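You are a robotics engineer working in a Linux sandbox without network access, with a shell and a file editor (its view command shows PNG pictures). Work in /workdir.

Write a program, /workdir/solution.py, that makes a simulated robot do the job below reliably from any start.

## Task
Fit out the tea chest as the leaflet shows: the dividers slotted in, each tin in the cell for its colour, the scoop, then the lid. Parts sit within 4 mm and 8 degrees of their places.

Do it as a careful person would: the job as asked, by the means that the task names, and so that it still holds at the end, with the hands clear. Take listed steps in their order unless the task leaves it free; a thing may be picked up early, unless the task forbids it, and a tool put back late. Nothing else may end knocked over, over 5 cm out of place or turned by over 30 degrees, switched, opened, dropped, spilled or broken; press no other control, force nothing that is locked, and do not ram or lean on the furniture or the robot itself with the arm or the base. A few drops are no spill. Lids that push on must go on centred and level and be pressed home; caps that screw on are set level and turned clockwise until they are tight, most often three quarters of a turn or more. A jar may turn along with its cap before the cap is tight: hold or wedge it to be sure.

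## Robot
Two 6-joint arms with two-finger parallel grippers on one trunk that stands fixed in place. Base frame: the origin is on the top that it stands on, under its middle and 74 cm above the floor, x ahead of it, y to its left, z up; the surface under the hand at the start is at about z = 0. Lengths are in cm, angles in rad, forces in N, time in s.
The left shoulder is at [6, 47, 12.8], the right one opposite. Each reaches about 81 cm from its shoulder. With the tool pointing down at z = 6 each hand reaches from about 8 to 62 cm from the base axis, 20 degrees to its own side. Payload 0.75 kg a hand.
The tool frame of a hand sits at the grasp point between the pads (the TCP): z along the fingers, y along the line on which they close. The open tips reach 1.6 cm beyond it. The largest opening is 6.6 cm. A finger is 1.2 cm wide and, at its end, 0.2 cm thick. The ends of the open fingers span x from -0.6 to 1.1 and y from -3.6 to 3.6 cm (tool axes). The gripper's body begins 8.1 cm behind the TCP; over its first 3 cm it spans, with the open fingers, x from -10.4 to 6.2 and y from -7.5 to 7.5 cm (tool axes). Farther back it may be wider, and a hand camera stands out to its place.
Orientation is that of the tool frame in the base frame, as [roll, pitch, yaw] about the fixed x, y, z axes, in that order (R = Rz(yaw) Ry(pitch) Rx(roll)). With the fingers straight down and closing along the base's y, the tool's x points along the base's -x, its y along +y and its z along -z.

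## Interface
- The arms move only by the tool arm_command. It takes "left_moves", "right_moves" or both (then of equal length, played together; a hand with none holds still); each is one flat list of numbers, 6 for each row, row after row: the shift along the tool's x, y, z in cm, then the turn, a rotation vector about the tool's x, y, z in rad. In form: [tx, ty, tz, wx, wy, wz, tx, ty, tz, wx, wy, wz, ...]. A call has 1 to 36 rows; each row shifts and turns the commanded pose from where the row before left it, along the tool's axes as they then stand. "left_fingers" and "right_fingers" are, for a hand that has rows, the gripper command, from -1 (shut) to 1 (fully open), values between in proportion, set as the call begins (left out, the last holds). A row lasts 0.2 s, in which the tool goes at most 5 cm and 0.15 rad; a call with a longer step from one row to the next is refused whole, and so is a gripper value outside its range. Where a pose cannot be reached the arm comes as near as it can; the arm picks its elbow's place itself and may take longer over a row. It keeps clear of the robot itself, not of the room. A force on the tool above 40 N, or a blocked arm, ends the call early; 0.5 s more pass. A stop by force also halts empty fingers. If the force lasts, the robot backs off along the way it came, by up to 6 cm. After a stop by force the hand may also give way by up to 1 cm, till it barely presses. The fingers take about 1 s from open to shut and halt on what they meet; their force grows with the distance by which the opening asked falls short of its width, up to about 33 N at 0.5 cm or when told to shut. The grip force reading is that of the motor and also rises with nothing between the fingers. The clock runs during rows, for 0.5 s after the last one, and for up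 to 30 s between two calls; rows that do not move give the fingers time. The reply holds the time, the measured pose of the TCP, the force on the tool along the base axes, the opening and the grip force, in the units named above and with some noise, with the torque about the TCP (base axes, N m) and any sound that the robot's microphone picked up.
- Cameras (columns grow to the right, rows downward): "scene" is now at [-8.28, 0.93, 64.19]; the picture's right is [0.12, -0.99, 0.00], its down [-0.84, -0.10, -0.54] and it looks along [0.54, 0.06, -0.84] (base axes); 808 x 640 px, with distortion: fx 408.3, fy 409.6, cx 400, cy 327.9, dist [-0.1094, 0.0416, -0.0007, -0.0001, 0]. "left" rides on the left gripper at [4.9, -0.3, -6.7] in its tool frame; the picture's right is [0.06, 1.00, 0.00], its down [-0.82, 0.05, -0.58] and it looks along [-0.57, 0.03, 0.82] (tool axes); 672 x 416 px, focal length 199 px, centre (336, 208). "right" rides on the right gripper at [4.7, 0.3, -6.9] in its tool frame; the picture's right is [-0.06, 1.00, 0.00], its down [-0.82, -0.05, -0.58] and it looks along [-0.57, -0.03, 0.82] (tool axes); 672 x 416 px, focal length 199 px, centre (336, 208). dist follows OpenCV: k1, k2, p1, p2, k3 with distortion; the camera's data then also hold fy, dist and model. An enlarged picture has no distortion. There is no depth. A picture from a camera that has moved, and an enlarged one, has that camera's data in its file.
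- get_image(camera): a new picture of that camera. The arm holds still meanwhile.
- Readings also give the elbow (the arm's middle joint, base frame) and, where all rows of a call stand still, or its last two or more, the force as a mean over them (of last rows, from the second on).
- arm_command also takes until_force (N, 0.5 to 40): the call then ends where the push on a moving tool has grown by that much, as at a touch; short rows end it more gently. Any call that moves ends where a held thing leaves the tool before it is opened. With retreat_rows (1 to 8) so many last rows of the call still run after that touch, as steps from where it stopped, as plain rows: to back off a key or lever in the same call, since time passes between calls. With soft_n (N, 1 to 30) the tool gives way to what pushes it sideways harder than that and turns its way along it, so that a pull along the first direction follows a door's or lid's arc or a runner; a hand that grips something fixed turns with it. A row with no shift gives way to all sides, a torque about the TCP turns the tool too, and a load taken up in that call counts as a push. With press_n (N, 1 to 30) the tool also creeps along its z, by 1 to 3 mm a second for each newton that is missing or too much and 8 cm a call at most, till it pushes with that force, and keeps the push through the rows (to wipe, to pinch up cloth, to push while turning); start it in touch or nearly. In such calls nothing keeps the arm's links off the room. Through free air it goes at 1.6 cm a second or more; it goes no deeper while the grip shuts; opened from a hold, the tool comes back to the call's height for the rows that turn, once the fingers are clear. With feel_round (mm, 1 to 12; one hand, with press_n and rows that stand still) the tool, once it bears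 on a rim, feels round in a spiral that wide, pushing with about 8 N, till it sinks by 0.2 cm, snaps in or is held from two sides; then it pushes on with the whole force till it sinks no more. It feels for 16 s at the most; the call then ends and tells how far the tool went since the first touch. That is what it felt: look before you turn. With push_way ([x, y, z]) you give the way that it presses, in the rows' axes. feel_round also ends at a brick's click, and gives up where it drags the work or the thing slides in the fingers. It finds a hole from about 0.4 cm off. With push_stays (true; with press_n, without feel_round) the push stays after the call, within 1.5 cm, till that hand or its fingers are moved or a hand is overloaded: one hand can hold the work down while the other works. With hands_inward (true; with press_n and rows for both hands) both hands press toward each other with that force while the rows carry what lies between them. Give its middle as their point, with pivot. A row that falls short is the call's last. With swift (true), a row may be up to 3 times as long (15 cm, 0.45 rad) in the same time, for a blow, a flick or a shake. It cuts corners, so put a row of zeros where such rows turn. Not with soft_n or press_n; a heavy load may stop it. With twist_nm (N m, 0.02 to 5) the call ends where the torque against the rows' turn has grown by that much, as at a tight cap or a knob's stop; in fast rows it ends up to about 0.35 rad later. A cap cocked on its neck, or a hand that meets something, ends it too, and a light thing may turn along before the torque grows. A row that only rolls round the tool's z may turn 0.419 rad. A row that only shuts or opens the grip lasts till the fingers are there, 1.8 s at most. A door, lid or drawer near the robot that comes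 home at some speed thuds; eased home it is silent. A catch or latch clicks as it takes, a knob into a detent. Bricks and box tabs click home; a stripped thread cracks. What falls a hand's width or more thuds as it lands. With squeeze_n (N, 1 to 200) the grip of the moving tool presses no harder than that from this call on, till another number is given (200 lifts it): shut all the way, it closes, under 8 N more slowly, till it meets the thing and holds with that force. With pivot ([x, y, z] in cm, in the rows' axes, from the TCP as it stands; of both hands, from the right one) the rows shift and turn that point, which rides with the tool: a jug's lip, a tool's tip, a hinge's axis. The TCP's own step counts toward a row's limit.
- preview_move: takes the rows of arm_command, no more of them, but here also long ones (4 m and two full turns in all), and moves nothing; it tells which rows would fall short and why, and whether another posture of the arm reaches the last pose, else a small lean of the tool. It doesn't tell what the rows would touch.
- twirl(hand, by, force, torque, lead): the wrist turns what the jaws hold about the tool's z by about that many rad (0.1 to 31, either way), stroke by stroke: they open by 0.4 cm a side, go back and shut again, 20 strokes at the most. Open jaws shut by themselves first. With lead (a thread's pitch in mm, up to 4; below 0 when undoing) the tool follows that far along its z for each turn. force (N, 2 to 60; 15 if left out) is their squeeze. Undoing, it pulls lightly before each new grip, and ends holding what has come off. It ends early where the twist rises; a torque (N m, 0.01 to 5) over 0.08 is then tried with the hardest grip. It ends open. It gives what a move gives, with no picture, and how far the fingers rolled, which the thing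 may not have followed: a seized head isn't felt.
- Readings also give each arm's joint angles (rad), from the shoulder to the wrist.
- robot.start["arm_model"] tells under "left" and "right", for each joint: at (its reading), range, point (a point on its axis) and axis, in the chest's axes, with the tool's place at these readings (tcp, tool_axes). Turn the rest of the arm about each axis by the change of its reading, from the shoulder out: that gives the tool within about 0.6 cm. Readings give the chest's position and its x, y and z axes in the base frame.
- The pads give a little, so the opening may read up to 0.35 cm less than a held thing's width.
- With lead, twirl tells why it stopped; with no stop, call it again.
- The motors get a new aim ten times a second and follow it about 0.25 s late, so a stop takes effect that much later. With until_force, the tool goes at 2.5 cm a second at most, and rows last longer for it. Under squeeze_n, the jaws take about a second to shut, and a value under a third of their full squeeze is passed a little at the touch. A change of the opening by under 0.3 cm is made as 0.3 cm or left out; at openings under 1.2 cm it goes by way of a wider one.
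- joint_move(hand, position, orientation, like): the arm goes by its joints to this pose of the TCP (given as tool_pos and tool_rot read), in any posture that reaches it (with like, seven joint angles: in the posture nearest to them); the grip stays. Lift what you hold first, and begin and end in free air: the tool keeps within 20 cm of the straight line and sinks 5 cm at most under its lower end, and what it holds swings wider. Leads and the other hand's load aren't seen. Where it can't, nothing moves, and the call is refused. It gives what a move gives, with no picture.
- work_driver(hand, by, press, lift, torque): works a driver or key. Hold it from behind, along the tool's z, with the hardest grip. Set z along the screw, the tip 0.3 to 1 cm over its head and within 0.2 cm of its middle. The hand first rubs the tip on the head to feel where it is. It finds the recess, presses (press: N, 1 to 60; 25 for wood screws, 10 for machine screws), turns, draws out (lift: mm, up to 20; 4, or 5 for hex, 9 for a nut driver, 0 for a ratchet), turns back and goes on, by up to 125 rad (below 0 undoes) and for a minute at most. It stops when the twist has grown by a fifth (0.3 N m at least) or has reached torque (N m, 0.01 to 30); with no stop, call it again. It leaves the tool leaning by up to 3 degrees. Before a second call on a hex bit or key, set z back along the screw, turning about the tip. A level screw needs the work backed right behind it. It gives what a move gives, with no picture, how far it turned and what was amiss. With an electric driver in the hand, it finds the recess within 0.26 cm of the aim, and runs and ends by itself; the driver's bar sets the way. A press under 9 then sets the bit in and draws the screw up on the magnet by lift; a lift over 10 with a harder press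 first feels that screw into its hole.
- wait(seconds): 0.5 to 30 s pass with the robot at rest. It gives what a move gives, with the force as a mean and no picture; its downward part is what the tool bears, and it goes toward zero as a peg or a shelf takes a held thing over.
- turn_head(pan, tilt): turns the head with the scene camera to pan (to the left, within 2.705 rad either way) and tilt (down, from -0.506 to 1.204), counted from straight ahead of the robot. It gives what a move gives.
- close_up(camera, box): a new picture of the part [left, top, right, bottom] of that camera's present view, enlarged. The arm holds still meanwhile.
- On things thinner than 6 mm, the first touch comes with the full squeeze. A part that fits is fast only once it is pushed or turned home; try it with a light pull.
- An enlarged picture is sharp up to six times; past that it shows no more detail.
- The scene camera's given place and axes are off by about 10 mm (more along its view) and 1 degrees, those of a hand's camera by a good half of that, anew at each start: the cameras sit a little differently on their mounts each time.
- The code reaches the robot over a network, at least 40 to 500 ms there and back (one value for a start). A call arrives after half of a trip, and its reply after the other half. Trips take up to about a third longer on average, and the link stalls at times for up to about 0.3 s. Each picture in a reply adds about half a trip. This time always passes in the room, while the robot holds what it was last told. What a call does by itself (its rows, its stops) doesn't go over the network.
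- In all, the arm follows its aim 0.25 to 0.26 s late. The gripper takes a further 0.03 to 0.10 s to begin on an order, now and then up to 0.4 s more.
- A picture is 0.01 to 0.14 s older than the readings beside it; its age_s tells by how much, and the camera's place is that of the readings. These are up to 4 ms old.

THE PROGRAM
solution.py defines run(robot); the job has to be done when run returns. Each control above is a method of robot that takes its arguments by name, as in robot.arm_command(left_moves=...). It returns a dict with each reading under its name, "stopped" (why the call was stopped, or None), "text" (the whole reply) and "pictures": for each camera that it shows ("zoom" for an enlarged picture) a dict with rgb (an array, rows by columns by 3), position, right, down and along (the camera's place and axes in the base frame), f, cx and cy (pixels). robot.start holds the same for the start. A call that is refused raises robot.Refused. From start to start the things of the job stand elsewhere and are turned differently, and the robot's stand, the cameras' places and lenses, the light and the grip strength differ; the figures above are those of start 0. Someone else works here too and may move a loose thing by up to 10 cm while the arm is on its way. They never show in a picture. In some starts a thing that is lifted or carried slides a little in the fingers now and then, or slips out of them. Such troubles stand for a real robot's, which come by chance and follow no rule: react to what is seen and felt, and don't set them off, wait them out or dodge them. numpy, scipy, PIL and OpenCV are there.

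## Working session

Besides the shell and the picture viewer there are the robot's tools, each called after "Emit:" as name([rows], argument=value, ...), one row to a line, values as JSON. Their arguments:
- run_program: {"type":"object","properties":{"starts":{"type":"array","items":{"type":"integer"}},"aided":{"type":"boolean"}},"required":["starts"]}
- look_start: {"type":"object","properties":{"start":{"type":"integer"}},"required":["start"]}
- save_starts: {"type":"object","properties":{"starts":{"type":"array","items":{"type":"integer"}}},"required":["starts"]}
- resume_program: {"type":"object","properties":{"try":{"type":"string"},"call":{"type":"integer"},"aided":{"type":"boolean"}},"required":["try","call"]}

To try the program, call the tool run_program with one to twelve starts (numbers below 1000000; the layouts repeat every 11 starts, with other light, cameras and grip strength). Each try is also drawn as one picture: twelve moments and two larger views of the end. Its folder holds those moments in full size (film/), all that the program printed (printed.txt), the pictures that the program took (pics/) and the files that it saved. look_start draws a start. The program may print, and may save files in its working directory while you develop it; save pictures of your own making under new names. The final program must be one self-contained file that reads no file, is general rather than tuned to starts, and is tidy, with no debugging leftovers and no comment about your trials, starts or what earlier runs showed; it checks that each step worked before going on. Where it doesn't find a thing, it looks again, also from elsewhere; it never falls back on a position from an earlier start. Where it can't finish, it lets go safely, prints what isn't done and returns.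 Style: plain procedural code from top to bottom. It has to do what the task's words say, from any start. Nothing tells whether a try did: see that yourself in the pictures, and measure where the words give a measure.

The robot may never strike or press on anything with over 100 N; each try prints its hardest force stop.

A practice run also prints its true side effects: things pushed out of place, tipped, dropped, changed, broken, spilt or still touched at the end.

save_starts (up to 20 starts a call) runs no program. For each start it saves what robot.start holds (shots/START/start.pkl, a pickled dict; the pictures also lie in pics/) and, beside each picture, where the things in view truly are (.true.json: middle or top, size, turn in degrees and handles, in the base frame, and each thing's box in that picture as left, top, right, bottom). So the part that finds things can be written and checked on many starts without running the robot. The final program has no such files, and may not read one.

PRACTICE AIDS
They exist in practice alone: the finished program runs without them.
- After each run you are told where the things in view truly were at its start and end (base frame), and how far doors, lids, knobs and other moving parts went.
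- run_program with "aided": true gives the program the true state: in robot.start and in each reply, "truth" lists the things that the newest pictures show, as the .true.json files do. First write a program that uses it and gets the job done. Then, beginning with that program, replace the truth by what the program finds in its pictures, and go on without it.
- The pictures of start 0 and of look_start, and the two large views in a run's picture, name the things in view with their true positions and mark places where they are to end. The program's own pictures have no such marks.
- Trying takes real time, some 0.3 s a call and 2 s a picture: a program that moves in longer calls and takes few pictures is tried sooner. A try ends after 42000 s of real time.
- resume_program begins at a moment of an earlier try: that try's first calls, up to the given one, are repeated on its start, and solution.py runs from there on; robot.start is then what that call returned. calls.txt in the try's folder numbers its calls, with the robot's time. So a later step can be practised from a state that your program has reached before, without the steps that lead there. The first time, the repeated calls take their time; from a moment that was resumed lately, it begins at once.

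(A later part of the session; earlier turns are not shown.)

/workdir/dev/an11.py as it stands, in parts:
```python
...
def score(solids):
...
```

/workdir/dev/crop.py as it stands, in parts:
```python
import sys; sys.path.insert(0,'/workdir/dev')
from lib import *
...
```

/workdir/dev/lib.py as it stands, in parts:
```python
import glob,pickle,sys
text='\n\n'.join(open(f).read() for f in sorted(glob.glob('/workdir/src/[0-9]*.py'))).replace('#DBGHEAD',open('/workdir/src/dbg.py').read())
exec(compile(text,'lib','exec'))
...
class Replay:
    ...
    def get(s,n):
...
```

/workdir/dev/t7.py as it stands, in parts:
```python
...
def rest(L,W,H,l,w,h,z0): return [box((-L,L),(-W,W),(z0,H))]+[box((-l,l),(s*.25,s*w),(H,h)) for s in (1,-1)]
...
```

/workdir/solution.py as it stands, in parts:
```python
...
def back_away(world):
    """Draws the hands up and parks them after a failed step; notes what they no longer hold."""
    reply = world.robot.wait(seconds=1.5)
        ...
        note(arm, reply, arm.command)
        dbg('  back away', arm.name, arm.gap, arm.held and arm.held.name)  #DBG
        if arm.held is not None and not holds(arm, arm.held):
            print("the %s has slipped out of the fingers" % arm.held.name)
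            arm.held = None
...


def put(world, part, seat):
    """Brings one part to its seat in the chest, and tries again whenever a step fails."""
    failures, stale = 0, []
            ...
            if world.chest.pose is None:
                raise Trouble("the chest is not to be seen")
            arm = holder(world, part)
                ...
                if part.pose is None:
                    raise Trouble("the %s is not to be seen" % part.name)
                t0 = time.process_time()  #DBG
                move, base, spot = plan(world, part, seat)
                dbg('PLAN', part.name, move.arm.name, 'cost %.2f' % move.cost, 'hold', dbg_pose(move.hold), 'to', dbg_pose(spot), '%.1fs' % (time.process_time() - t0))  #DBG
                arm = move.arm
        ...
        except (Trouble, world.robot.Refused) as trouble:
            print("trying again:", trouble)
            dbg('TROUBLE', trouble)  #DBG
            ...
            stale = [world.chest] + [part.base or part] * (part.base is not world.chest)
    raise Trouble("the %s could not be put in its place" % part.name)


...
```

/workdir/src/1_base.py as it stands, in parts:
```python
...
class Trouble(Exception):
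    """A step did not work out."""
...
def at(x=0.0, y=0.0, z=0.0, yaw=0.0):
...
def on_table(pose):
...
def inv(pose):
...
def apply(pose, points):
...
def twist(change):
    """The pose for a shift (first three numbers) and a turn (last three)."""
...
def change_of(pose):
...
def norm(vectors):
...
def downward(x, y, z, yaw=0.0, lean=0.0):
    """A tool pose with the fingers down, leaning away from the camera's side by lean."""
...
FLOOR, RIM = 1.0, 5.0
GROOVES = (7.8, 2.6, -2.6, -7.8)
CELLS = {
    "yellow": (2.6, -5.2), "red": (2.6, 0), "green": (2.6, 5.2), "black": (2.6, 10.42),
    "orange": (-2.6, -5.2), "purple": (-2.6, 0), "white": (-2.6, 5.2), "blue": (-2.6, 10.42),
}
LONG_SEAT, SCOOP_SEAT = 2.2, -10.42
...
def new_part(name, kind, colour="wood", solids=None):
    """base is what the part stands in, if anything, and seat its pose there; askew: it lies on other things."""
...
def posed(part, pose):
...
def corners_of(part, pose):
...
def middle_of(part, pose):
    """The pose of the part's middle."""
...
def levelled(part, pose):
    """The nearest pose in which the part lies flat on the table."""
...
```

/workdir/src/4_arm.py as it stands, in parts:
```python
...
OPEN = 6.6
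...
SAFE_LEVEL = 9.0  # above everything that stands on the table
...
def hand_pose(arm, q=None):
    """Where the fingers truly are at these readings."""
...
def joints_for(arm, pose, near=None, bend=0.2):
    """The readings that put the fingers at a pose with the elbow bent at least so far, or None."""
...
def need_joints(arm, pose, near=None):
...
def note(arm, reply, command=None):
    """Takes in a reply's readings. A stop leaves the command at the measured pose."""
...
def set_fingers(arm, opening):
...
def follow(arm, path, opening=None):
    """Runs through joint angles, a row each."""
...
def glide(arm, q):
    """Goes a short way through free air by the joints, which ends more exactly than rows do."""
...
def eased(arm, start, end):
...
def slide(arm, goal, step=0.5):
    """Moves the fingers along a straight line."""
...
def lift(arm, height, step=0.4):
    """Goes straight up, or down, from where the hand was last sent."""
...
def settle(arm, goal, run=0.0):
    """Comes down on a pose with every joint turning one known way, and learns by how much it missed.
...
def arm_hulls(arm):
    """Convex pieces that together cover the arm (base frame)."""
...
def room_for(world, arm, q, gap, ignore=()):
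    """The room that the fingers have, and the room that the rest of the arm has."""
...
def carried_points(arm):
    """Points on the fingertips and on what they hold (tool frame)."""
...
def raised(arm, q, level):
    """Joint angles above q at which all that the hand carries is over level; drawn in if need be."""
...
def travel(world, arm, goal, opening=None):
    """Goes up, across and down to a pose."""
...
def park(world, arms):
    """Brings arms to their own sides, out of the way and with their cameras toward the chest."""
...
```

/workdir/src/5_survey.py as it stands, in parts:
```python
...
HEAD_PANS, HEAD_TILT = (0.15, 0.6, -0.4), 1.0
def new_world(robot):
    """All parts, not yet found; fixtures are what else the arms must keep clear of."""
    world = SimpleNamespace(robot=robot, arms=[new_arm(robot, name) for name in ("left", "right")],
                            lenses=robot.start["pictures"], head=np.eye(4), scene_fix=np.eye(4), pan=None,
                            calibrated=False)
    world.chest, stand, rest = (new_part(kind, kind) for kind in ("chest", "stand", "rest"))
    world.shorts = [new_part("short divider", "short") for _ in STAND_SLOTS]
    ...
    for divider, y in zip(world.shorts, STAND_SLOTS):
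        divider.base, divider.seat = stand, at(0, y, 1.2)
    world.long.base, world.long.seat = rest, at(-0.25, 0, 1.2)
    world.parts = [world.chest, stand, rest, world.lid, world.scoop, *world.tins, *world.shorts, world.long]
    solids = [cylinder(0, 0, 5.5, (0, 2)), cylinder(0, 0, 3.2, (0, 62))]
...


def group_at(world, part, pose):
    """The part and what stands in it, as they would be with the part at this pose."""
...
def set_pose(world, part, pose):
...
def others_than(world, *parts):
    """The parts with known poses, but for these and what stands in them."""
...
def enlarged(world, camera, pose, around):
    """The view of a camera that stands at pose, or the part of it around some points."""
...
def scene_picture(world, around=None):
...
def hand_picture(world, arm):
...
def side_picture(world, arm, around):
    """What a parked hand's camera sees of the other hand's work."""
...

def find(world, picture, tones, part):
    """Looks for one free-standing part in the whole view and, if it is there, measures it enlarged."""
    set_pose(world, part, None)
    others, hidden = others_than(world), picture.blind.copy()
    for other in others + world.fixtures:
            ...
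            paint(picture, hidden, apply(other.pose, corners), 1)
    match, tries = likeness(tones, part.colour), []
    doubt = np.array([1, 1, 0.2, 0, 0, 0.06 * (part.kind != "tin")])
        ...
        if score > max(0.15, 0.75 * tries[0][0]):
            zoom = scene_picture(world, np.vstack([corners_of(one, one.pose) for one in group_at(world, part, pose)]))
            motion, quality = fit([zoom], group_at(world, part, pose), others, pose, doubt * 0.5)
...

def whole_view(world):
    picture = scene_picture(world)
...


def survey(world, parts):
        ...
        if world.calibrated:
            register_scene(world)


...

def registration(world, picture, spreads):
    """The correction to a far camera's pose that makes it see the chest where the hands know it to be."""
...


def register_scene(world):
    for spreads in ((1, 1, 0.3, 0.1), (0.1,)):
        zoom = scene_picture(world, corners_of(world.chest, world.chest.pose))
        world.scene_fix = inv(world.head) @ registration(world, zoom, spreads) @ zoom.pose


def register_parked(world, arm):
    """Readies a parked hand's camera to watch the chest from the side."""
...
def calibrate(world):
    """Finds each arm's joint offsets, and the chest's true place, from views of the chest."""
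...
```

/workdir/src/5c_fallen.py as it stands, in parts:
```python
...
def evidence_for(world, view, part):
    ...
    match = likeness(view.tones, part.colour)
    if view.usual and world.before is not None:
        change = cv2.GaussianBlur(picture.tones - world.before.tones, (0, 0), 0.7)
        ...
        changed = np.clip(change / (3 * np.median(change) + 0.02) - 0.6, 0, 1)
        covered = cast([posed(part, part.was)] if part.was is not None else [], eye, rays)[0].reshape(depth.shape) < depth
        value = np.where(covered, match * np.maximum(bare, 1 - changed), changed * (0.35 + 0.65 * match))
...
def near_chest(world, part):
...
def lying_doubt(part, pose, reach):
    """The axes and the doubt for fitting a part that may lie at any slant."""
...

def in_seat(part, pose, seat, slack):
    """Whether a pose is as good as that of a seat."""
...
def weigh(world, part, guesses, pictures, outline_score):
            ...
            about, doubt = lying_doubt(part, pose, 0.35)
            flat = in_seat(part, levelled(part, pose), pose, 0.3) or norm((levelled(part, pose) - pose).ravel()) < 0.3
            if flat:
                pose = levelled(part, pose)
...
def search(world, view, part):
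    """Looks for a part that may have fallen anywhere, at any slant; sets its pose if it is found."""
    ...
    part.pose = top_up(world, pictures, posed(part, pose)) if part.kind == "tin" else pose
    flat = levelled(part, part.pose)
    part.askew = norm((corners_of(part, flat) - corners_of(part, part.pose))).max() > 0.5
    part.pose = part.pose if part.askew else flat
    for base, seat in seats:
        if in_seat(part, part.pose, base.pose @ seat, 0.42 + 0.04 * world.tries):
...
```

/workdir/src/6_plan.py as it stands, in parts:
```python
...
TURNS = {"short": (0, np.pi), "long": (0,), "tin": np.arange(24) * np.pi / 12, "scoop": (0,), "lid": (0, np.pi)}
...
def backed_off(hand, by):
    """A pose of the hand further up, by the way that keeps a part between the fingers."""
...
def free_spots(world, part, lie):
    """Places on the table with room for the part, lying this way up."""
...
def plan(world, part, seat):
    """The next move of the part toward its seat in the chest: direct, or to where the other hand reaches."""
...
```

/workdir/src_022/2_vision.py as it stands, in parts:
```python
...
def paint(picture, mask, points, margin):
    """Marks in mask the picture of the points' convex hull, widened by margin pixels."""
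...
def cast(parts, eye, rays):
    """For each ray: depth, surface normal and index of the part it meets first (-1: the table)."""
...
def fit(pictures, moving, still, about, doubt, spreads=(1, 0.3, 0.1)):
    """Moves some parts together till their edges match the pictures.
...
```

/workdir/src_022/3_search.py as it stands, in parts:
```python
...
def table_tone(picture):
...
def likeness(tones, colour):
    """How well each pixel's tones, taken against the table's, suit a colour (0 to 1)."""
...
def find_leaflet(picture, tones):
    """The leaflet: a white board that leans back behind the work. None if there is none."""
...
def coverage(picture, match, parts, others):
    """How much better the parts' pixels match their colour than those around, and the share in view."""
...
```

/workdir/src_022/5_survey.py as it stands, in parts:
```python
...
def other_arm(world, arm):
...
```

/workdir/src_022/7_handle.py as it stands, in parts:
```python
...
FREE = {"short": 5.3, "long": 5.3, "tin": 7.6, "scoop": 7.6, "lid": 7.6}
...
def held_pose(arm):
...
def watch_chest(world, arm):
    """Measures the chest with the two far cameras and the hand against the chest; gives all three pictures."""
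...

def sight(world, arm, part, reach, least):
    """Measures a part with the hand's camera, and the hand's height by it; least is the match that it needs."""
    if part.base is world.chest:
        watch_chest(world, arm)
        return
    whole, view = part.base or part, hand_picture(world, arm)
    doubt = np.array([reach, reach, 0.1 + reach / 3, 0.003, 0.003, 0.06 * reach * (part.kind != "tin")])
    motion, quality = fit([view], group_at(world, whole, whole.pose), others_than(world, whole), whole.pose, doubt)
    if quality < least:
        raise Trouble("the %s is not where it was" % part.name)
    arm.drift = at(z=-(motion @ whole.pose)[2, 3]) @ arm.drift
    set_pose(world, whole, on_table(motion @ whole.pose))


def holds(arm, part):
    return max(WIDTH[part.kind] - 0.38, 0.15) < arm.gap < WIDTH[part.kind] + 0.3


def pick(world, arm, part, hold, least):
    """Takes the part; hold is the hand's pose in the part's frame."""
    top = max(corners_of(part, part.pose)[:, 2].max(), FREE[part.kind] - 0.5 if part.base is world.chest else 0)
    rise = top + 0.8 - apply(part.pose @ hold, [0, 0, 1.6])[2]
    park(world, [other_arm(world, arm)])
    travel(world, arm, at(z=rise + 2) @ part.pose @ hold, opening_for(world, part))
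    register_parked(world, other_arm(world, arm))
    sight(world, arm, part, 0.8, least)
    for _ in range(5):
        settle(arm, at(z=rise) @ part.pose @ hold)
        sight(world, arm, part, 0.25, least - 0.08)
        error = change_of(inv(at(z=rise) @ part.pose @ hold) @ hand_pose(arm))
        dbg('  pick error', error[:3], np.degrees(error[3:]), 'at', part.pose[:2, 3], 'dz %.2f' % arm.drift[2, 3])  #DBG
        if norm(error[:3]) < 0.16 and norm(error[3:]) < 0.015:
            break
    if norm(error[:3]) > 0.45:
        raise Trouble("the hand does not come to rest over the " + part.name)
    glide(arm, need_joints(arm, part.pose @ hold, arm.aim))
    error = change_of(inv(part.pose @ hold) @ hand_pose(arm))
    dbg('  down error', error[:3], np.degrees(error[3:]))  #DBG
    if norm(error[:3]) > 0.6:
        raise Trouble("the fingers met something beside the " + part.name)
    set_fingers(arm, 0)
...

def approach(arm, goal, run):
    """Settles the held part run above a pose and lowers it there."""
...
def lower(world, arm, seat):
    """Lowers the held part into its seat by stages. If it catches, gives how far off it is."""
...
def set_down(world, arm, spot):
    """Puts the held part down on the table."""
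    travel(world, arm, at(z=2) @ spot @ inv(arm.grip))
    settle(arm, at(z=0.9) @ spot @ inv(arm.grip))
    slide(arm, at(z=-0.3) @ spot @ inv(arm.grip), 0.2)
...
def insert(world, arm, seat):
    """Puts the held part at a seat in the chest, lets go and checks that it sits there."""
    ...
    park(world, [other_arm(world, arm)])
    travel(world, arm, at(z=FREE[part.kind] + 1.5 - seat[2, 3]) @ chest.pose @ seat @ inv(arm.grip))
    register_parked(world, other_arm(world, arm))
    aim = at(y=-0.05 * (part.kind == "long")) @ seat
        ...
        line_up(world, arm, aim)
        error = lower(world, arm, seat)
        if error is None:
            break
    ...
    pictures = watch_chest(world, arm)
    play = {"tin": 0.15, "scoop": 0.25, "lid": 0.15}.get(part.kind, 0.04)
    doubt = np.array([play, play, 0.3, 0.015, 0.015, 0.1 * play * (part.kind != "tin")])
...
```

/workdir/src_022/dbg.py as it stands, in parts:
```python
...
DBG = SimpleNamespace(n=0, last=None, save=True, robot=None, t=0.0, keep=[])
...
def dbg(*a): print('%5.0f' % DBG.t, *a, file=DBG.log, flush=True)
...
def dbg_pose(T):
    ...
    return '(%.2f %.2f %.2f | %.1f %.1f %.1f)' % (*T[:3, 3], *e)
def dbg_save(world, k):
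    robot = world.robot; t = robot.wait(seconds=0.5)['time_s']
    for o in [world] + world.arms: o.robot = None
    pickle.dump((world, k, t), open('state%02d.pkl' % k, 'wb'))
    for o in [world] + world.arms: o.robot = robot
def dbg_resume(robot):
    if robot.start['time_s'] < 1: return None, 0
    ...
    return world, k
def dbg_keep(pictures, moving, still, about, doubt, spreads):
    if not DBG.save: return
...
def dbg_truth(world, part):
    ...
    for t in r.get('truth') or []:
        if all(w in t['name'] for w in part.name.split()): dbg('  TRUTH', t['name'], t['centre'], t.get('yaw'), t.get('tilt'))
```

```bash
cd /workdir && cat > dev/ed.py <<'E'
def sub(f,a,b):
    s=open('/workdir/src/'+f).read(); assert s.count(a)==1,(f,a,s.count(a)); open('/workdir/src/'+f,'w').write(s.replace(a,b))
def between(f,a,b,new):
    """replace from the start of a up to (not including) b; b None: to the end"""
    s=open('/workdir/src/'+f).read(); i=s.index(a); j=len(s) if b is None else s.index(b,i+1); open('/workdir/src/'+f,'w').write(s[:i]+new+s[j:])
E
python3 - <<'E'
import sys; sys.path.insert(0,'dev')
from ed import *
F='5c_fallen.py'
sub(F,'''            flat = in_seat(part, levelled(part, pose), pose, 0.3) or norm((levelled(part, pose) - pose).ravel()) < 0.3
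''','''            flat = lies_flat(part, pose)
''')
sub(F,'''    flat = levelled(part, part.pose)
    part.askew = norm((corners_of(part, flat) - corners_of(part, part.pose))).max() > 0.5
    part.pose = part.pose if part.askew else flat
''','''    part.askew = not lies_flat(part, part.pose)
    part.pose = part.pose if part.askew else levelled(part, part.pose)
''')
sub(F,'view.usual and world.before is not None:','view.usual and part.was is not None:')
sub(F,'cast([posed(part, part.was)] if part.was is not None else [], eye, rays)','cast([posed(part, part.was)], eye, rays)')
sub(F,'''def in_seat(''','''def lies_flat(part, pose):
    return norm(corners_of(part, levelled(part, pose)) - corners_of(part, pose)).max() < 0.5


def in_seat(''')
F='5_survey.py'
sub(F,'calibrated=False)','calibrated=False, before=None, tries=0)')
sub(F,'''    world.chest, stand, rest = (''','''    world.chest, world.stand, world.rest = (''')
sub(F,'divider.seat = stand,','divider.seat = world.stand,')
sub(F,'world.long.seat = rest,','world.long.seat = world.rest,')
sub(F,'[world.chest, stand, rest,','[world.chest, world.stand, world.rest,')
sub(F,'''    """All parts, not yet found; fixtures are what else the arms must keep clear of."""''','''    """All parts, not yet found. fixtures: what else the arms keep clear of; before: the view before this step."""''')
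sub(F,'def find(world, picture, tones, part):\n    """Looks for one free-standing part in the whole view and, if it is there, measures it enlarged."""\n    set_pose(world, part, None)\n    others, hidden = others_than(world), picture.blind.copy()',
 'def find(world, view, part):\n    """Looks for a part that stands upright on the table and, if it is there, measures it enlarged."""\n    picture, others, hidden = view.picture, others_than(world), view.picture.blind.copy()')
sub(F,'match, tries = likeness(tones, part.colour), []','match, tries = likeness(view.tones, part.colour), []')
sub(F,'zoom = scene_picture(world, np.vstack([corners_of(one','zoom = view.zoom(np.vstack([corners_of(one')
between(F,'def whole_view(world):','def registration(','''def whole_view(world, arm=None):
    """All that the scene camera sees, or a parked hand's camera; zoom gives a part of it enlarged."""
    def zoom(around):
        return scene_picture(world, around) if arm is None else side_picture(world, arm, around)

    picture = zoom(None)
    return SimpleNamespace(picture=picture, tones=picture.tones - table_tone(picture), zoom=zoom,
                           usual=arm is None and world.pan == HEAD_PANS[0])


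def look_toward(world, pan):
    if pan != world.pan:
        world.robot.turn_head(pan=pan, tilt=HEAD_TILT)
        world.pan = pan
        scene_picture(world)
        if pan == HEAD_PANS[0] and world.calibrated and world.chest.pose is not None:
            register_scene(world, (0.1,))


def all_views(world):
    """Views of the table, one by one: ahead, with the head turned, and from the parked hands."""
    for pan in HEAD_PANS:
        look_toward(world, pan)
        yield whole_view(world)
    for arm in world.arms if world.calibrated else ():
        if world.chest.pose is not None:
            register_parked(world, arm)
        yield whole_view(world, arm)


def survey(world, parts):
    """Finds these parts with the arms parked, and looks from elsewhere for any that do not show."""
    park(world, world.arms)
    for part in parts:
        set_pose(world, part, None)
        part.base, part.askew = None, False
    for view in all_views(world):
        if len(world.fixtures) == 1 and view.usual:
            world.fixtures += filter(None, [find_leaflet(view.picture, view.tones)])
        for part in parts:
            if part.pose is None and part.kind in TURNS and world.before is not None and world.chest.pose is not None:
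                search(world, view, part)
            if part.pose is None and part.kind not in ("short", "long"):
                find(world, view, part)
        if all(part.pose is not None for part in parts):
            break
    look_toward(world, HEAD_PANS[0])


def chest_stays(world):
    """Whether the chest is still about where it was; follows it if it has shifted a little."""
    chest = world.chest
    motion, quality = fit([scene_picture(world, corners_of(chest, chest.pose))], [chest],
                          [part for part in others_than(world) if part is not chest], chest.pose,
                          np.array([0.5, 0.5, 0.03, 0.001, 0.001, 0.02]), (1, 0.3))
    if quality > 0.45 and norm(corners_of(chest, motion @ chest.pose) - corners_of(chest, chest.pose)).max() > 0.4:
        set_pose(world, chest, on_table(motion @ chest.pose))
    return quality > 0.35


def take_stock(world, doubtful):
    """Finds these parts anew, and all others that are not where they were; gives the view that showed it."""
    park(world, world.arms)
    look_toward(world, HEAD_PANS[0])
    view, missing = whole_view(world), []
    for part in world.parts:
        if any(arm.held is part for arm in world.arms):
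            continue
        if any(part is other for other in doubtful) or part.base is None and part.pose is None:
            missing.append(part)
        elif part is world.chest:
            missing += [] if chest_stays(world) else [part]
        elif part.base is None and not part.askew:
            cover, seen = coverage(view.picture, likeness(view.tones, part.colour), group_at(world, part, part.pose),
                                   others_than(world, part))
            missing += [part] if seen > 0.6 and cover < 0.15 else []
    if missing:
        dbg('  displaced', [part.name for part in missing])  #DBG
        survey(world, missing)
    return view


''')
sub(F,'''def register_scene(world):
    for spreads in ((1, 1, 0.3, 0.1), (0.1,)):
        zoom = scene_picture(world, corners_of(world.chest, world.chest.pose))
        world.scene_fix = inv(world.head) @ registration(world, zoom, spreads) @ zoom.pose
''','''def register_scene(world, spreads):
    zoom = scene_picture(world, corners_of(world.chest, world.chest.pose))
    world.scene_fix = inv(world.head) @ registration(world, zoom, spreads) @ zoom.pose
''')
sub(F,'''    register_scene(world)
''','''    register_scene(world, (1, 1, 0.3, 0.1))
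    register_scene(world, (0.1,))
''')
# the head's own readings carry the registration over: no need to redo it
sub(F,'''        if pan == HEAD_PANS[0] and world.calibrated and world.chest.pose is not None:
            register_scene(world, (0.1,))
''','')
F='7_handle.py'
between(F,'def sight(','def approach(','''def sight(world, arm, part, reach, least):
    """Measures a part with the hand's camera, and the hand's height by it; least is the match that it needs."""
    at_chest = part.base is world.chest or part.askew and near_chest(world, part)
    pictures = watch_chest(world, arm) if at_chest else [hand_picture(world, arm)]
    if part.base is world.chest:
        return
    whole = part.base or part
    about, doubt = lying_doubt(part, part.pose, reach / 2)
    if not part.askew:
        about = at(*whole.pose[:2, 3]) if whole.pose[2, 2] > 0.99 else at(*about[:2, 3])
        spin = part.kind == "tin" and abs(part.pose[2, 2]) > 0.99
        doubt = np.array([reach, reach, 0.1 + reach / 3, 0.003, 0.003, 0 if spin else 0.06 * reach])
    motion, quality = fit(pictures, group_at(world, whole, whole.pose), others_than(world, whole), about, doubt)
    if quality < least:
        raise Trouble("the %s is not where it was" % part.name)
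    if not part.askew:
        x, y, z, _, _, yaw = change_of(inv(about) @ motion @ about)
        arm.drift, motion = at(z=-z) @ arm.drift, about @ at(x, y, 0, yaw) @ inv(about)
    set_pose(world, whole, motion @ whole.pose)


def holds(arm):
    return max(arm.width - 0.38, 0.15) < arm.gap < arm.width + 0.3


def close_on(arm, part, pose, grasp):
    """Shuts the fingers on the part at this pose, and opens them again unless they hold it."""
    arm.width = grasp.width
    try:
        set_fingers(arm, 0)
        dbg('  gap', arm.gap, 'force', arm.reply[arm.name + '_grasp_force'], 'grip', dbg_pose(inv(hand_pose(arm)) @ pose))  #DBG
        if not holds(arm):
            raise Trouble("the fingers missed the " + part.name)
    except Trouble:
        set_fingers(arm, grasp.opening)
        slide(arm, hand_pose(arm, arm.aim) @ at(z=-2.5))
        raise
    off = change_of(inv(hand_pose(arm)) @ pose @ grasp.hold)
    arm.held, arm.grip = part, twist(off * [1, 0, 1, 0, 1, 0]) @ inv(grasp.hold)


def pick(world, arm, part, grasp, least):
    """Takes the part with this grasp."""
    deep = part.base is world.chest or part.askew
    top = max(corners_of(part, part.pose)[:, 2].max(), FREE[part.kind] - 0.5 if deep else 1.5)
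    rise = min(top + 0.8 - apply(part.pose @ grasp.hold, [0, 0, 1.6])[2], 7.5)
    travel(world, arm, backed_off(part.pose @ grasp.hold, rise + 2), grasp.opening)
    register_parked(world, other_arm(world, arm))
    sight(world, arm, part, 0.8, least)
    for _ in range(5):
        settle(arm, backed_off(part.pose @ grasp.hold, rise))
        sight(world, arm, part, 0.25, least - 0.08)
        error = change_of(inv(backed_off(part.pose @ grasp.hold, rise)) @ hand_pose(arm))
        dbg('  pick error', error[:3], np.degrees(error[3:]), 'at', part.pose[:2, 3], 'dz %.2f' % arm.drift[2, 3])  #DBG
        if norm(error[:3]) < 0.16 + 0.08 * part.askew and norm(error[3:]) < 0.015 + 0.04 * part.askew:
            break
    if norm(error[:3]) > 0.45:
        raise Trouble("the hand does not come to rest over the " + part.name)
    glide(arm, need_joints(arm, part.pose @ grasp.hold @ at(z=grasp.press), arm.aim))
    error = change_of(inv(part.pose @ grasp.hold) @ hand_pose(arm))
    dbg('  down error', error[:3], np.degrees(error[3:]), 'force', arm.reply[arm.name + '_wrist_force'])  #DBG
    if norm(error[:3]) > 0.6:
        raise Trouble("the fingers met something beside the " + part.name)
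    close_on(arm, part, part.pose, grasp)
    part.pose, part.base, part.askew = None, None, False
    lift(arm, 4.5 if deep else 2.0)


def reach_to(arm, goal):
    """Brings the hand to a pose near by, in free air."""
    for _ in range(3):
        q = need_joints(arm, goal, arm.q)
        glide(arm, q)
        if norm((hand_pose(arm) - goal)[:3, 3]) < 0.25:
            break
        arm.bias = arm.bias + 0.8 * np.clip(q - arm.q, -0.02, 0.02)


def hand_over(world, move):
    """Holds the part out with the hand that picked it up, and takes it with the other."""
    giver, taker, part, hold = move.picker, move.placer, move.picker.held, move.take.hold
    travel(world, giver, move.meeting @ inv(giver.grip))
    pose = held_pose(giver)
    travel(world, taker, pose @ hold @ at(z=-8), move.take.opening)
    for reach, back in ((0.8, 4.5), (0.25, 3.5), (0.15, 0)):
        view = hand_picture(world, taker)
        for hull in arm_hulls(giver):
            paint(view, view.blind, hull, 3)
        about, doubt = lying_doubt(part, pose, reach)
        motion, quality = fit([view], [posed(part, pose)], [], about, doubt * [1, 1, 1, 0.5, 0.5, 0.5])
        if quality < 0.35:
            raise Trouble("the %s hand does not see the %s that it is to take" % (taker.name, part.name))
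        pose = motion @ pose
        reach_to(taker, pose @ hold @ at(z=-back))
        dbg('  meet', dbg_pose(inv(held_pose(giver)) @ pose), 'miss', dbg_pose(inv(pose @ hold @ at(z=-back)) @ hand_pose(taker)))  #DBG
    close_on(taker, part, pose, move.take)
    giver.held = None
    set_fingers(giver, move.grasp.width + 1.8)
    slide(giver, hand_pose(giver, giver.aim) @ at(z=-8), 1.0)


''')
between(F,'''    play = {"tin"''',None,'''    play = {"tin": 0.15, "scoop": 0.15, "lid": 0.15}.get(part.kind, 0.04)
    doubt = np.array([play, play, 0.3, 0.015, 0.015, 0.1 * play * (part.kind != "tin")])
    motion, quality = fit(pictures, [part], others_than(world, part), part.pose, doubt, (1, 0.3))
    dbg('PLACED', part.name, 'q %.2f' % quality, dbg_pose(inv(part.pose) @ motion @ part.pose))  #DBG
    if quality < 0.3 or not in_seat(part, motion @ part.pose, part.pose, 0.6 if part.kind == "scoop" else 0.4):
        raise Trouble("the %s does not sit in its place" % part.name)
''')
sub(F,'''    travel(world, arm, at(z=FREE[part.kind] + 1.5 - seat[2, 3]) @ chest.pose @ seat @ inv(arm.grip))
''','''    dbg_drop(world, arm, seat, 'travel')  #DBG
    travel(world, arm, at(z=FREE[part.kind] + 1.5 - seat[2, 3]) @ chest.pose @ seat @ inv(arm.grip))
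    dbg_drop(world, arm, seat, 'hover')  #DBG
''')
sub(F,'''        error = lower(world, arm, seat)
''','''        dbg_drop(world, arm, seat, 'mouth')  #DBG
        error = lower(world, arm, seat)
''')
sub(F,'''    travel(world, arm, at(z=2) @ spot @ inv(arm.grip))
''','''    park(world, [other_arm(world, arm)])
    travel(world, arm, at(z=2) @ spot @ inv(arm.grip))
''')
E
cat > src/9_run.py <<'E'
# ---------------------------------------------------------------- the job

def holder(world, part):
    return next((arm for arm in world.arms if arm.held is part), None)


def back_away(world):
    """Draws the hands clear and parks them after a failed step; notes what they no longer hold."""
    reply = world.robot.wait(seconds=2)
    for arm in world.arms:
        note(arm, reply, arm.command)
        dbg('  back away', arm.name, arm.gap, arm.held and arm.held.name)  #DBG
        if arm.held is not None and not holds(arm):
            print("the %s has slipped out of the fingers" % arm.held.name)
            arm.held = None
    for arm in sorted(world.arms, key=lambda arm: arm.held is not None):
        hand, other = hand_pose(arm, arm.aim), hand_pose(other_arm(world, arm))
        height = apply(hand, carried_points(arm))[:, 2].min()
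        if norm((hand - other)[:3, 3]) < 12:
            slide(arm, hand @ at(z=-5), 1.0)
        elif height < 6.5:
            slide(arm, backed_off(hand, 6.5 - height), 0.4)
        park(world, [arm])


def put(world, part, seat):
    """Brings one part to its seat in the chest, and tries again whenever a step fails."""
    world.tries, failed, move = 0, False, None
    for attempt in range(12):
        try:
            if failed:
                back_away(world)
            in_rack = part.base in (world.stand, world.rest) and world.tries < 3
            view = take_stock(world, [part.base if in_rack else part] if failed else [])
            if failed: dbg_truth(world, part)  #DBG
            failed = False
            if attempt == 0:
                world.before = view.picture
                for other in world.parts:
                    other.was = other.pose
            if world.chest.pose is None:
                raise Trouble("the chest is not to be seen")
            if holder(world, part) is None:
                if part.pose is None:
                    raise Trouble("the %s is not to be seen" % part.name)
                if part.base is world.chest and norm((part.seat - seat)[:3, 3]) < 0.1:
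                    return
                t0 = time.process_time()  #DBG
                move = plan(world, part, seat)
                dbg('PLAN', part.name, move.picker.name, 'HANDOVER' * (move.picker is not move.placer), 'cost %.2f' % move.cost, 'hold', dbg_pose(move.grasp.hold), move.grasp.opening, 'to', dbg_pose(move.spot), '%.1fs' % (time.process_time() - t0))  #DBG
                pick(world, move.picker, part, move.grasp, 0.35 if world.tries else 0.55)
            if holder(world, part) is not move.placer:
                hand_over(world, move)
            if move.base is None:
                set_down(world, move.placer, move.spot)
            else:
                insert(world, move.placer, move.spot)
                if norm((move.spot - seat)[:3, 3]) < 0.1:
                    return
        except (Trouble, world.robot.Refused) as trouble:
            print("trying again:", trouble)
            dbg('TROUBLE', trouble)  #DBG
            world.tries, failed = world.tries + 1, True
            if world.tries == 7:
                break
            if world.tries == 4 and DBG.drops: break  #DBG
    raise Trouble("the %s could not be put in its place" % part.name)


def prepare(world):
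    """Calibrates the arms against the chest and finds all parts."""
    for _ in range(3):
        try:
            world.calibrated = False
            survey(world, [world.chest])
            if world.chest.pose is None:
                raise Trouble("the chest is not to be seen")
            calibrate(world)
            survey(world, [part for part in world.parts if part.base is None and part is not world.chest])
            return
        except (Trouble, world.robot.Refused) as trouble:
            print("trying again:", trouble)
    raise Trouble("the arms could not be calibrated against the chest")


def give_up(world):
    """Sets down what a hand still holds on a free patch of the table, and parks the arms."""
    for arm in world.arms:
        lie = None if arm.held is None else levelled(arm.held, downward(0, 0, 0) @ arm.grip)
        for spot in [] if lie is None else free_spots(world, arm.held, at(*-lie[:2, 3]) @ lie):
            q = joints_for(arm, spot @ inv(arm.grip), bend=0.6)
            if q is not None and room_for(world, arm, q, OPEN)[1] > 1:
                set_down(world, arm, spot)
                break
    park(world, world.arms)


def run(robot):
    world = new_world(robot)
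    world, first = dbg_resume(robot, world)  #DBG
    steps = [(part, at(0, y, FLOOR)) for part, y in zip(world.shorts, GROOVES)]
    steps.append((world.long, at(0, LONG_SEAT, FLOOR, np.pi / 2)))
    steps += [(tin, at(*CELLS[tin.colour], FLOOR)) for tin in world.tins]
    steps += [(world.scoop, at(0, SCOOP_SEAT, FLOOR)), (world.lid, at(0, 0, RIM))]
    steps = steps[first:]  #DBG
    try:
        prepare(world)
        while steps:
            dbg_save(world, 15 - len(steps))  #DBG
            put(world, *steps[0])
            steps.pop(0)
        park(world, world.arms)
    except (Trouble, robot.Refused) as trouble:
        print("giving up:", trouble)
        print("not in place:", ", ".join(part.name for part, _ in steps) or "nothing")
        try:
            back_away(world)
            give_up(world)
        except (Trouble, robot.Refused) as trouble:
            print("the hands could not be cleared:", trouble)
E
python3 - <<'E'
import sys; sys.path.insert(0,'/workdir/dev')
from ed import *
sub('9_run.py','''    """Calibrates the arms against the chest and finds all parts."""
''','''    """Calibrates the arms against the chest and finds all parts."""
    if world.calibrated: return  #DBG
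''')
sub('9_run.py','in_rack = part.base in (world.stand, world.rest) and world.tries < 3','in_rack = part.base is not None and part.base is not world.chest and world.tries < 3')
between('dbg.py','def dbg_resume(robot):','def dbg_keep','''def dbg_resume(robot, fresh):
    dbg_script(robot)
    if robot.start['time_s'] < 1: return fresh, 0
    world, k, t = pickle.load(open('/workdir/resume.pkl', 'rb'))
    for o in [world] + world.arms: o.robot = robot
    for p in world.parts:
        f = new_part(p.name, p.kind, p.colour); p.solids, p.bounds = f.solids, f.bounds
        for key, v in vars(f).items(): vars(p).setdefault(key, v)
    return world, k
''')
sub('dbg.py',"def dbg_save(world, k):\n","def dbg_save(world, k):\n    DBG.k = k\n    if k > DBG.stop: raise Trouble('debug stop')\n")
open('/workdir/src/dbg.py','a').write('''
DBG.drops = {}; DBG.stop = 99; DBG.case = 0; DBG.k = 0
def dbg_script(robot):
    DBG.rng = np.random.default_rng(int(robot.start['pictures']['scene']['rgb'].astype(int).sum()))
    exec(open('/workdir/dev/script.py').read(), dict(DBG=DBG, np=np, rng=DBG.rng)); dbg('DROPS', DBG.drops)
def dbg_drop(world, arm, seat, phase):
    if DBG.drops.get(DBG.k) != phase: return
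    DBG.drops[DBG.k] = None; part = arm.held; rng = DBG.rng
    if phase == 'travel':
        goal = at(z=FREE[part.kind] + 1.5 - seat[2, 3]) @ world.chest.pose @ seat @ inv(arm.grip)
        a, b = raised(arm, arm.q, SAFE_LEVEL), raised(arm, need_joints(arm, goal), SAFE_LEVEL); path = eased(arm, a, b)
        i = int(len(path) * rng.uniform(0.15, 0.8)); follow(arm, eased(arm, arm.q, a) + path[:i]); rest = path[i:i + 3]
    else: rest = [arm.aim]
    if phase != 'mouth' and rng.random() < 0.6:
        q = joints_for(arm, hand_pose(arm, arm.aim) @ twist(np.r_[0, 0, 0, rng.normal(size=3) * 0.12]), arm.aim)
        if q is not None: follow(arm, [q]); rest = [r + q - rest[0] for r in rest]
    follow(arm, rest, arm.gap + 1.0); set_fingers(arm, 0)
    raise Trouble('scripted drop of the %s in %s' % (part.name, phase))
def dbg_case(world, view, part, evidence, guesses, score):
    DBG.case += 1
    if not DBG.save: return
    robot = world.robot; truth = [t for t in robot.get_image(camera='scene').get('truth') or [] if all(w in t['name'] for w in part.name.split())]
    for o in [world] + world.arms: o.robot = None
    slim = SimpleNamespace(**{**vars(view), 'zoom': None}); DBG.blob = pickle.dumps((world, slim, part, truth))
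    for o in [world] + world.arms: o.robot = robot
    pickle.dump((DBG.blob, None), open('case%02d.pkl' % DBG.case, 'wb'))
    dbg('CASE', DBG.case, part.name, [(dbg_pose(middle_of(part, g)), round(float(score(g)), 2)) for g in guesses[:1]])
def dbg_case_end(world, pictures, part, quality):
    if not DBG.save: return
    pickle.dump((DBG.blob, pictures, part.pose, world.chest.pose), open('case%02d.pkl' % DBG.case, 'wb'))
''')
sub('dbg.py',"if all(w in t['name'] for w in part.name.split()): dbg(","if all(w in t['name'] for w in part.name.split()) and (part.pose is None or part.kind != 'short' or norm(middle_of(part, part.pose)[:3, 3] - t['centre']) < 3): dbg(")
E
cat > dev/script.py <<'E'
ks = [int(rng.integers(0, 4)), int(rng.integers(5, 9)), int(rng.integers(9, 13))] + [k for k in (4, 13, 14) if rng.random() < 0.35]
DBG.drops = {k: str(rng.choice(['travel', 'travel', 'hover', 'hover', 'mouth'])) for k in ks}
E
python3 build.py; cat > dev/t_plan.py <<'E'
import sys; sys.path.insert(0,'/workdir/dev')
from lib import *
import time
def load(run,k):
    world=pickle.load(open(glob.glob('/workdir/runs/%s*/state%02d.pkl'%(run,k))[0],'rb'))[0]
    world.stand,world.rest=world.parts[1:3]; world.tries=0
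    for p in world.parts: p.askew=False; p.was=None
    return world
def show(world,part,seat,tag):
    t=time.time()
    try:
        m=plan(world,part,seat); print(tag,m.picker.name,m.placer.name,'%.2f'%m.cost,dbg_pose(m.grasp.hold),m.grasp.opening,dbg_pose(m.meeting) if m.picker is not m.placer else '',dbg_pose(m.spot),'%.1fs'%(time.time()-t))
    except Trouble as e: print(tag,e,'%.1fs'%(time.time()-t))
if __name__=='__main__':
  for run in ('022_start34','022_start36'):
    w=load(run,2); p=w.shorts[2]; show(w,p,at(0,GROOVES[2],FLOOR),'normal'); p.base=None
    for x,y,yaw,roll in ((33,-26,0.3,1.57),(18,-17,2,-1.57),(48,-16,1,1.57)):
        p.pose=levelled(p,at(x,y,0,yaw)@twist([0,0,0,roll,0,0])); show(w,p,at(0,GROOVES[2],FLOOR),'flat')
    w=load(run,11); p=[t for t in w.tins if t.colour=='white'][0]; show(w,p,at(*CELLS['white'],FLOOR),'normal')
    for x,y,yaw,roll in ((33,26,0.3,1.57),(18,17,2,-1.57),(48,16,1,3.14)):
        p.pose=levelled(p,at(x,y,0,yaw)@twist([0,0,0,0,roll,0])); show(w,p,at(*CELLS['white'],FLOOR),'lying')
E
python3 dev/t_plan.py
```

```text
2031 lines
normal right right 0.39 (-1.22 0.00 3.48 | 180.0 9.7 180.0) 2.6  (0.00 -2.60 1.00 | 0.0 0.0 0.0) 0.2s
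flat right left 3.69 (3.80 1.60 1.70 | -90.0 0.0 180.0) 5.2 (30.07 -0.71 21.16 | 48.0 17.9 -161.1) (0.00 -2.60 1.00 | 0.0 0.0 0.0) 1.0s
flat right left 3.85 (-3.80 -1.60 1.70 | 90.0 0.0 180.0) 5.2 (30.07 -0.71 15.16 | -48.0 -17.9 18.9) (0.00 -2.60 1.00 | 0.0 0.0 -180.0) 1.1s
flat no hand can take the short divider to its place 1.3s
normal left left 1.14 (-0.26 0.07 5.88 | 180.0 9.7 165.0) 6.2  (-2.60 5.20 1.00 | 0.0 0.0 -30.0) 2.0s
lying left right 1.33 (-0.80 0.00 1.60 | 0.0 90.0 0.0) 6.2 (28.25 2.22 13.99 | 4.9 40.8 -90.0) (-2.60 5.20 1.00 | 0.0 0.0 105.0) 4.0s
lying left right 1.21 (0.74 -0.00 2.79 | 0.0 67.5 180.0) 6.2 (28.00 3.41 14.28 | -0.0 -56.3 90.0) (-2.60 5.20 1.00 | 0.0 0.0 0.0) 5.4s
lying left right 2.07 (0.00 0.31 0.86 | 0.0 -22.5 90.0) 6.2 (28.00 3.30 16.70 | 94.8 0.0 -0.0) (-2.60 5.20 1.00 | 0.0 0.0 60.0) 3.9s
normal right right 0.48 (1.22 -0.00 3.48 | 180.0 9.7 -0.0) 2.6  (0.00 -2.60 1.00 | 0.0 0.0 -180.0) 0.2s
flat right left 3.59 (3.80 1.60 1.70 | -90.0 0.0 180.0) 5.2 (30.07 -0.71 21.16 | 48.0 17.9 -161.1) (0.00 -2.60 1.00 | 0.0 0.0 0.0) 1.0s
flat right left 3.75 (-3.80 -1.60 1.70 | 90.0 0.0 180.0) 5.2 (30.07 -0.71 15.16 | -48.0 -17.9 18.9) (0.00 -2.60 1.00 | 0.0 0.0 -180.0) 1.1s
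flat right left 3.59 (-3.80 1.60 1.70 | -90.0 0.0 180.0) 5.2 (25.93 -0.71 15.16 | 48.0 -17.9 161.1) (0.00 -2.60 1.00 | 0.0 0.0 -180.0) 0.7s
normal left left 1.14 (-0.00 0.00 5.90 | 180.0 0.0 135.0) 6.2  (-2.60 5.20 1.00 | 0.0 0.0 0.0) 2.0s
lying left right 1.37 (-0.80 0.00 1.60 | 0.0 90.0 0.0) 6.2 (28.25 2.22 13.99 | 4.9 40.8 -90.0) (-2.60 5.20 1.00 | 0.0 0.0 105.0) 4.1s
lying left right 1.72 (0.74 -0.00 1.29 | 0.0 67.5 180.0) 6.2 (28.00 2.79 14.69 | 0.0 -56.3 90.0) (-2.60 5.20 1.00 | 0.0 0.0 -150.0) 6.3s
lying left right 2.09 (0.00 0.31 0.86 | 0.0 -22.5 90.0) 6.2 (28.00 3.30 16.70 | 94.8 0.0 -0.0) (-2.60 5.20 1.00 | 0.0 0.0 60.0) 3.9s/workdir/dev/t_plan.py:21: UserWarning: Gimbal lock detected. Setting third angle to zero since it is not possible to uniquely determine all angles.
  p.pose=levelled(p,at(x,y,0,yaw)@twist([0,0,0,0,roll,0])); show(w,p,at(*CELLS['white'],FLOOR),'lying')
```

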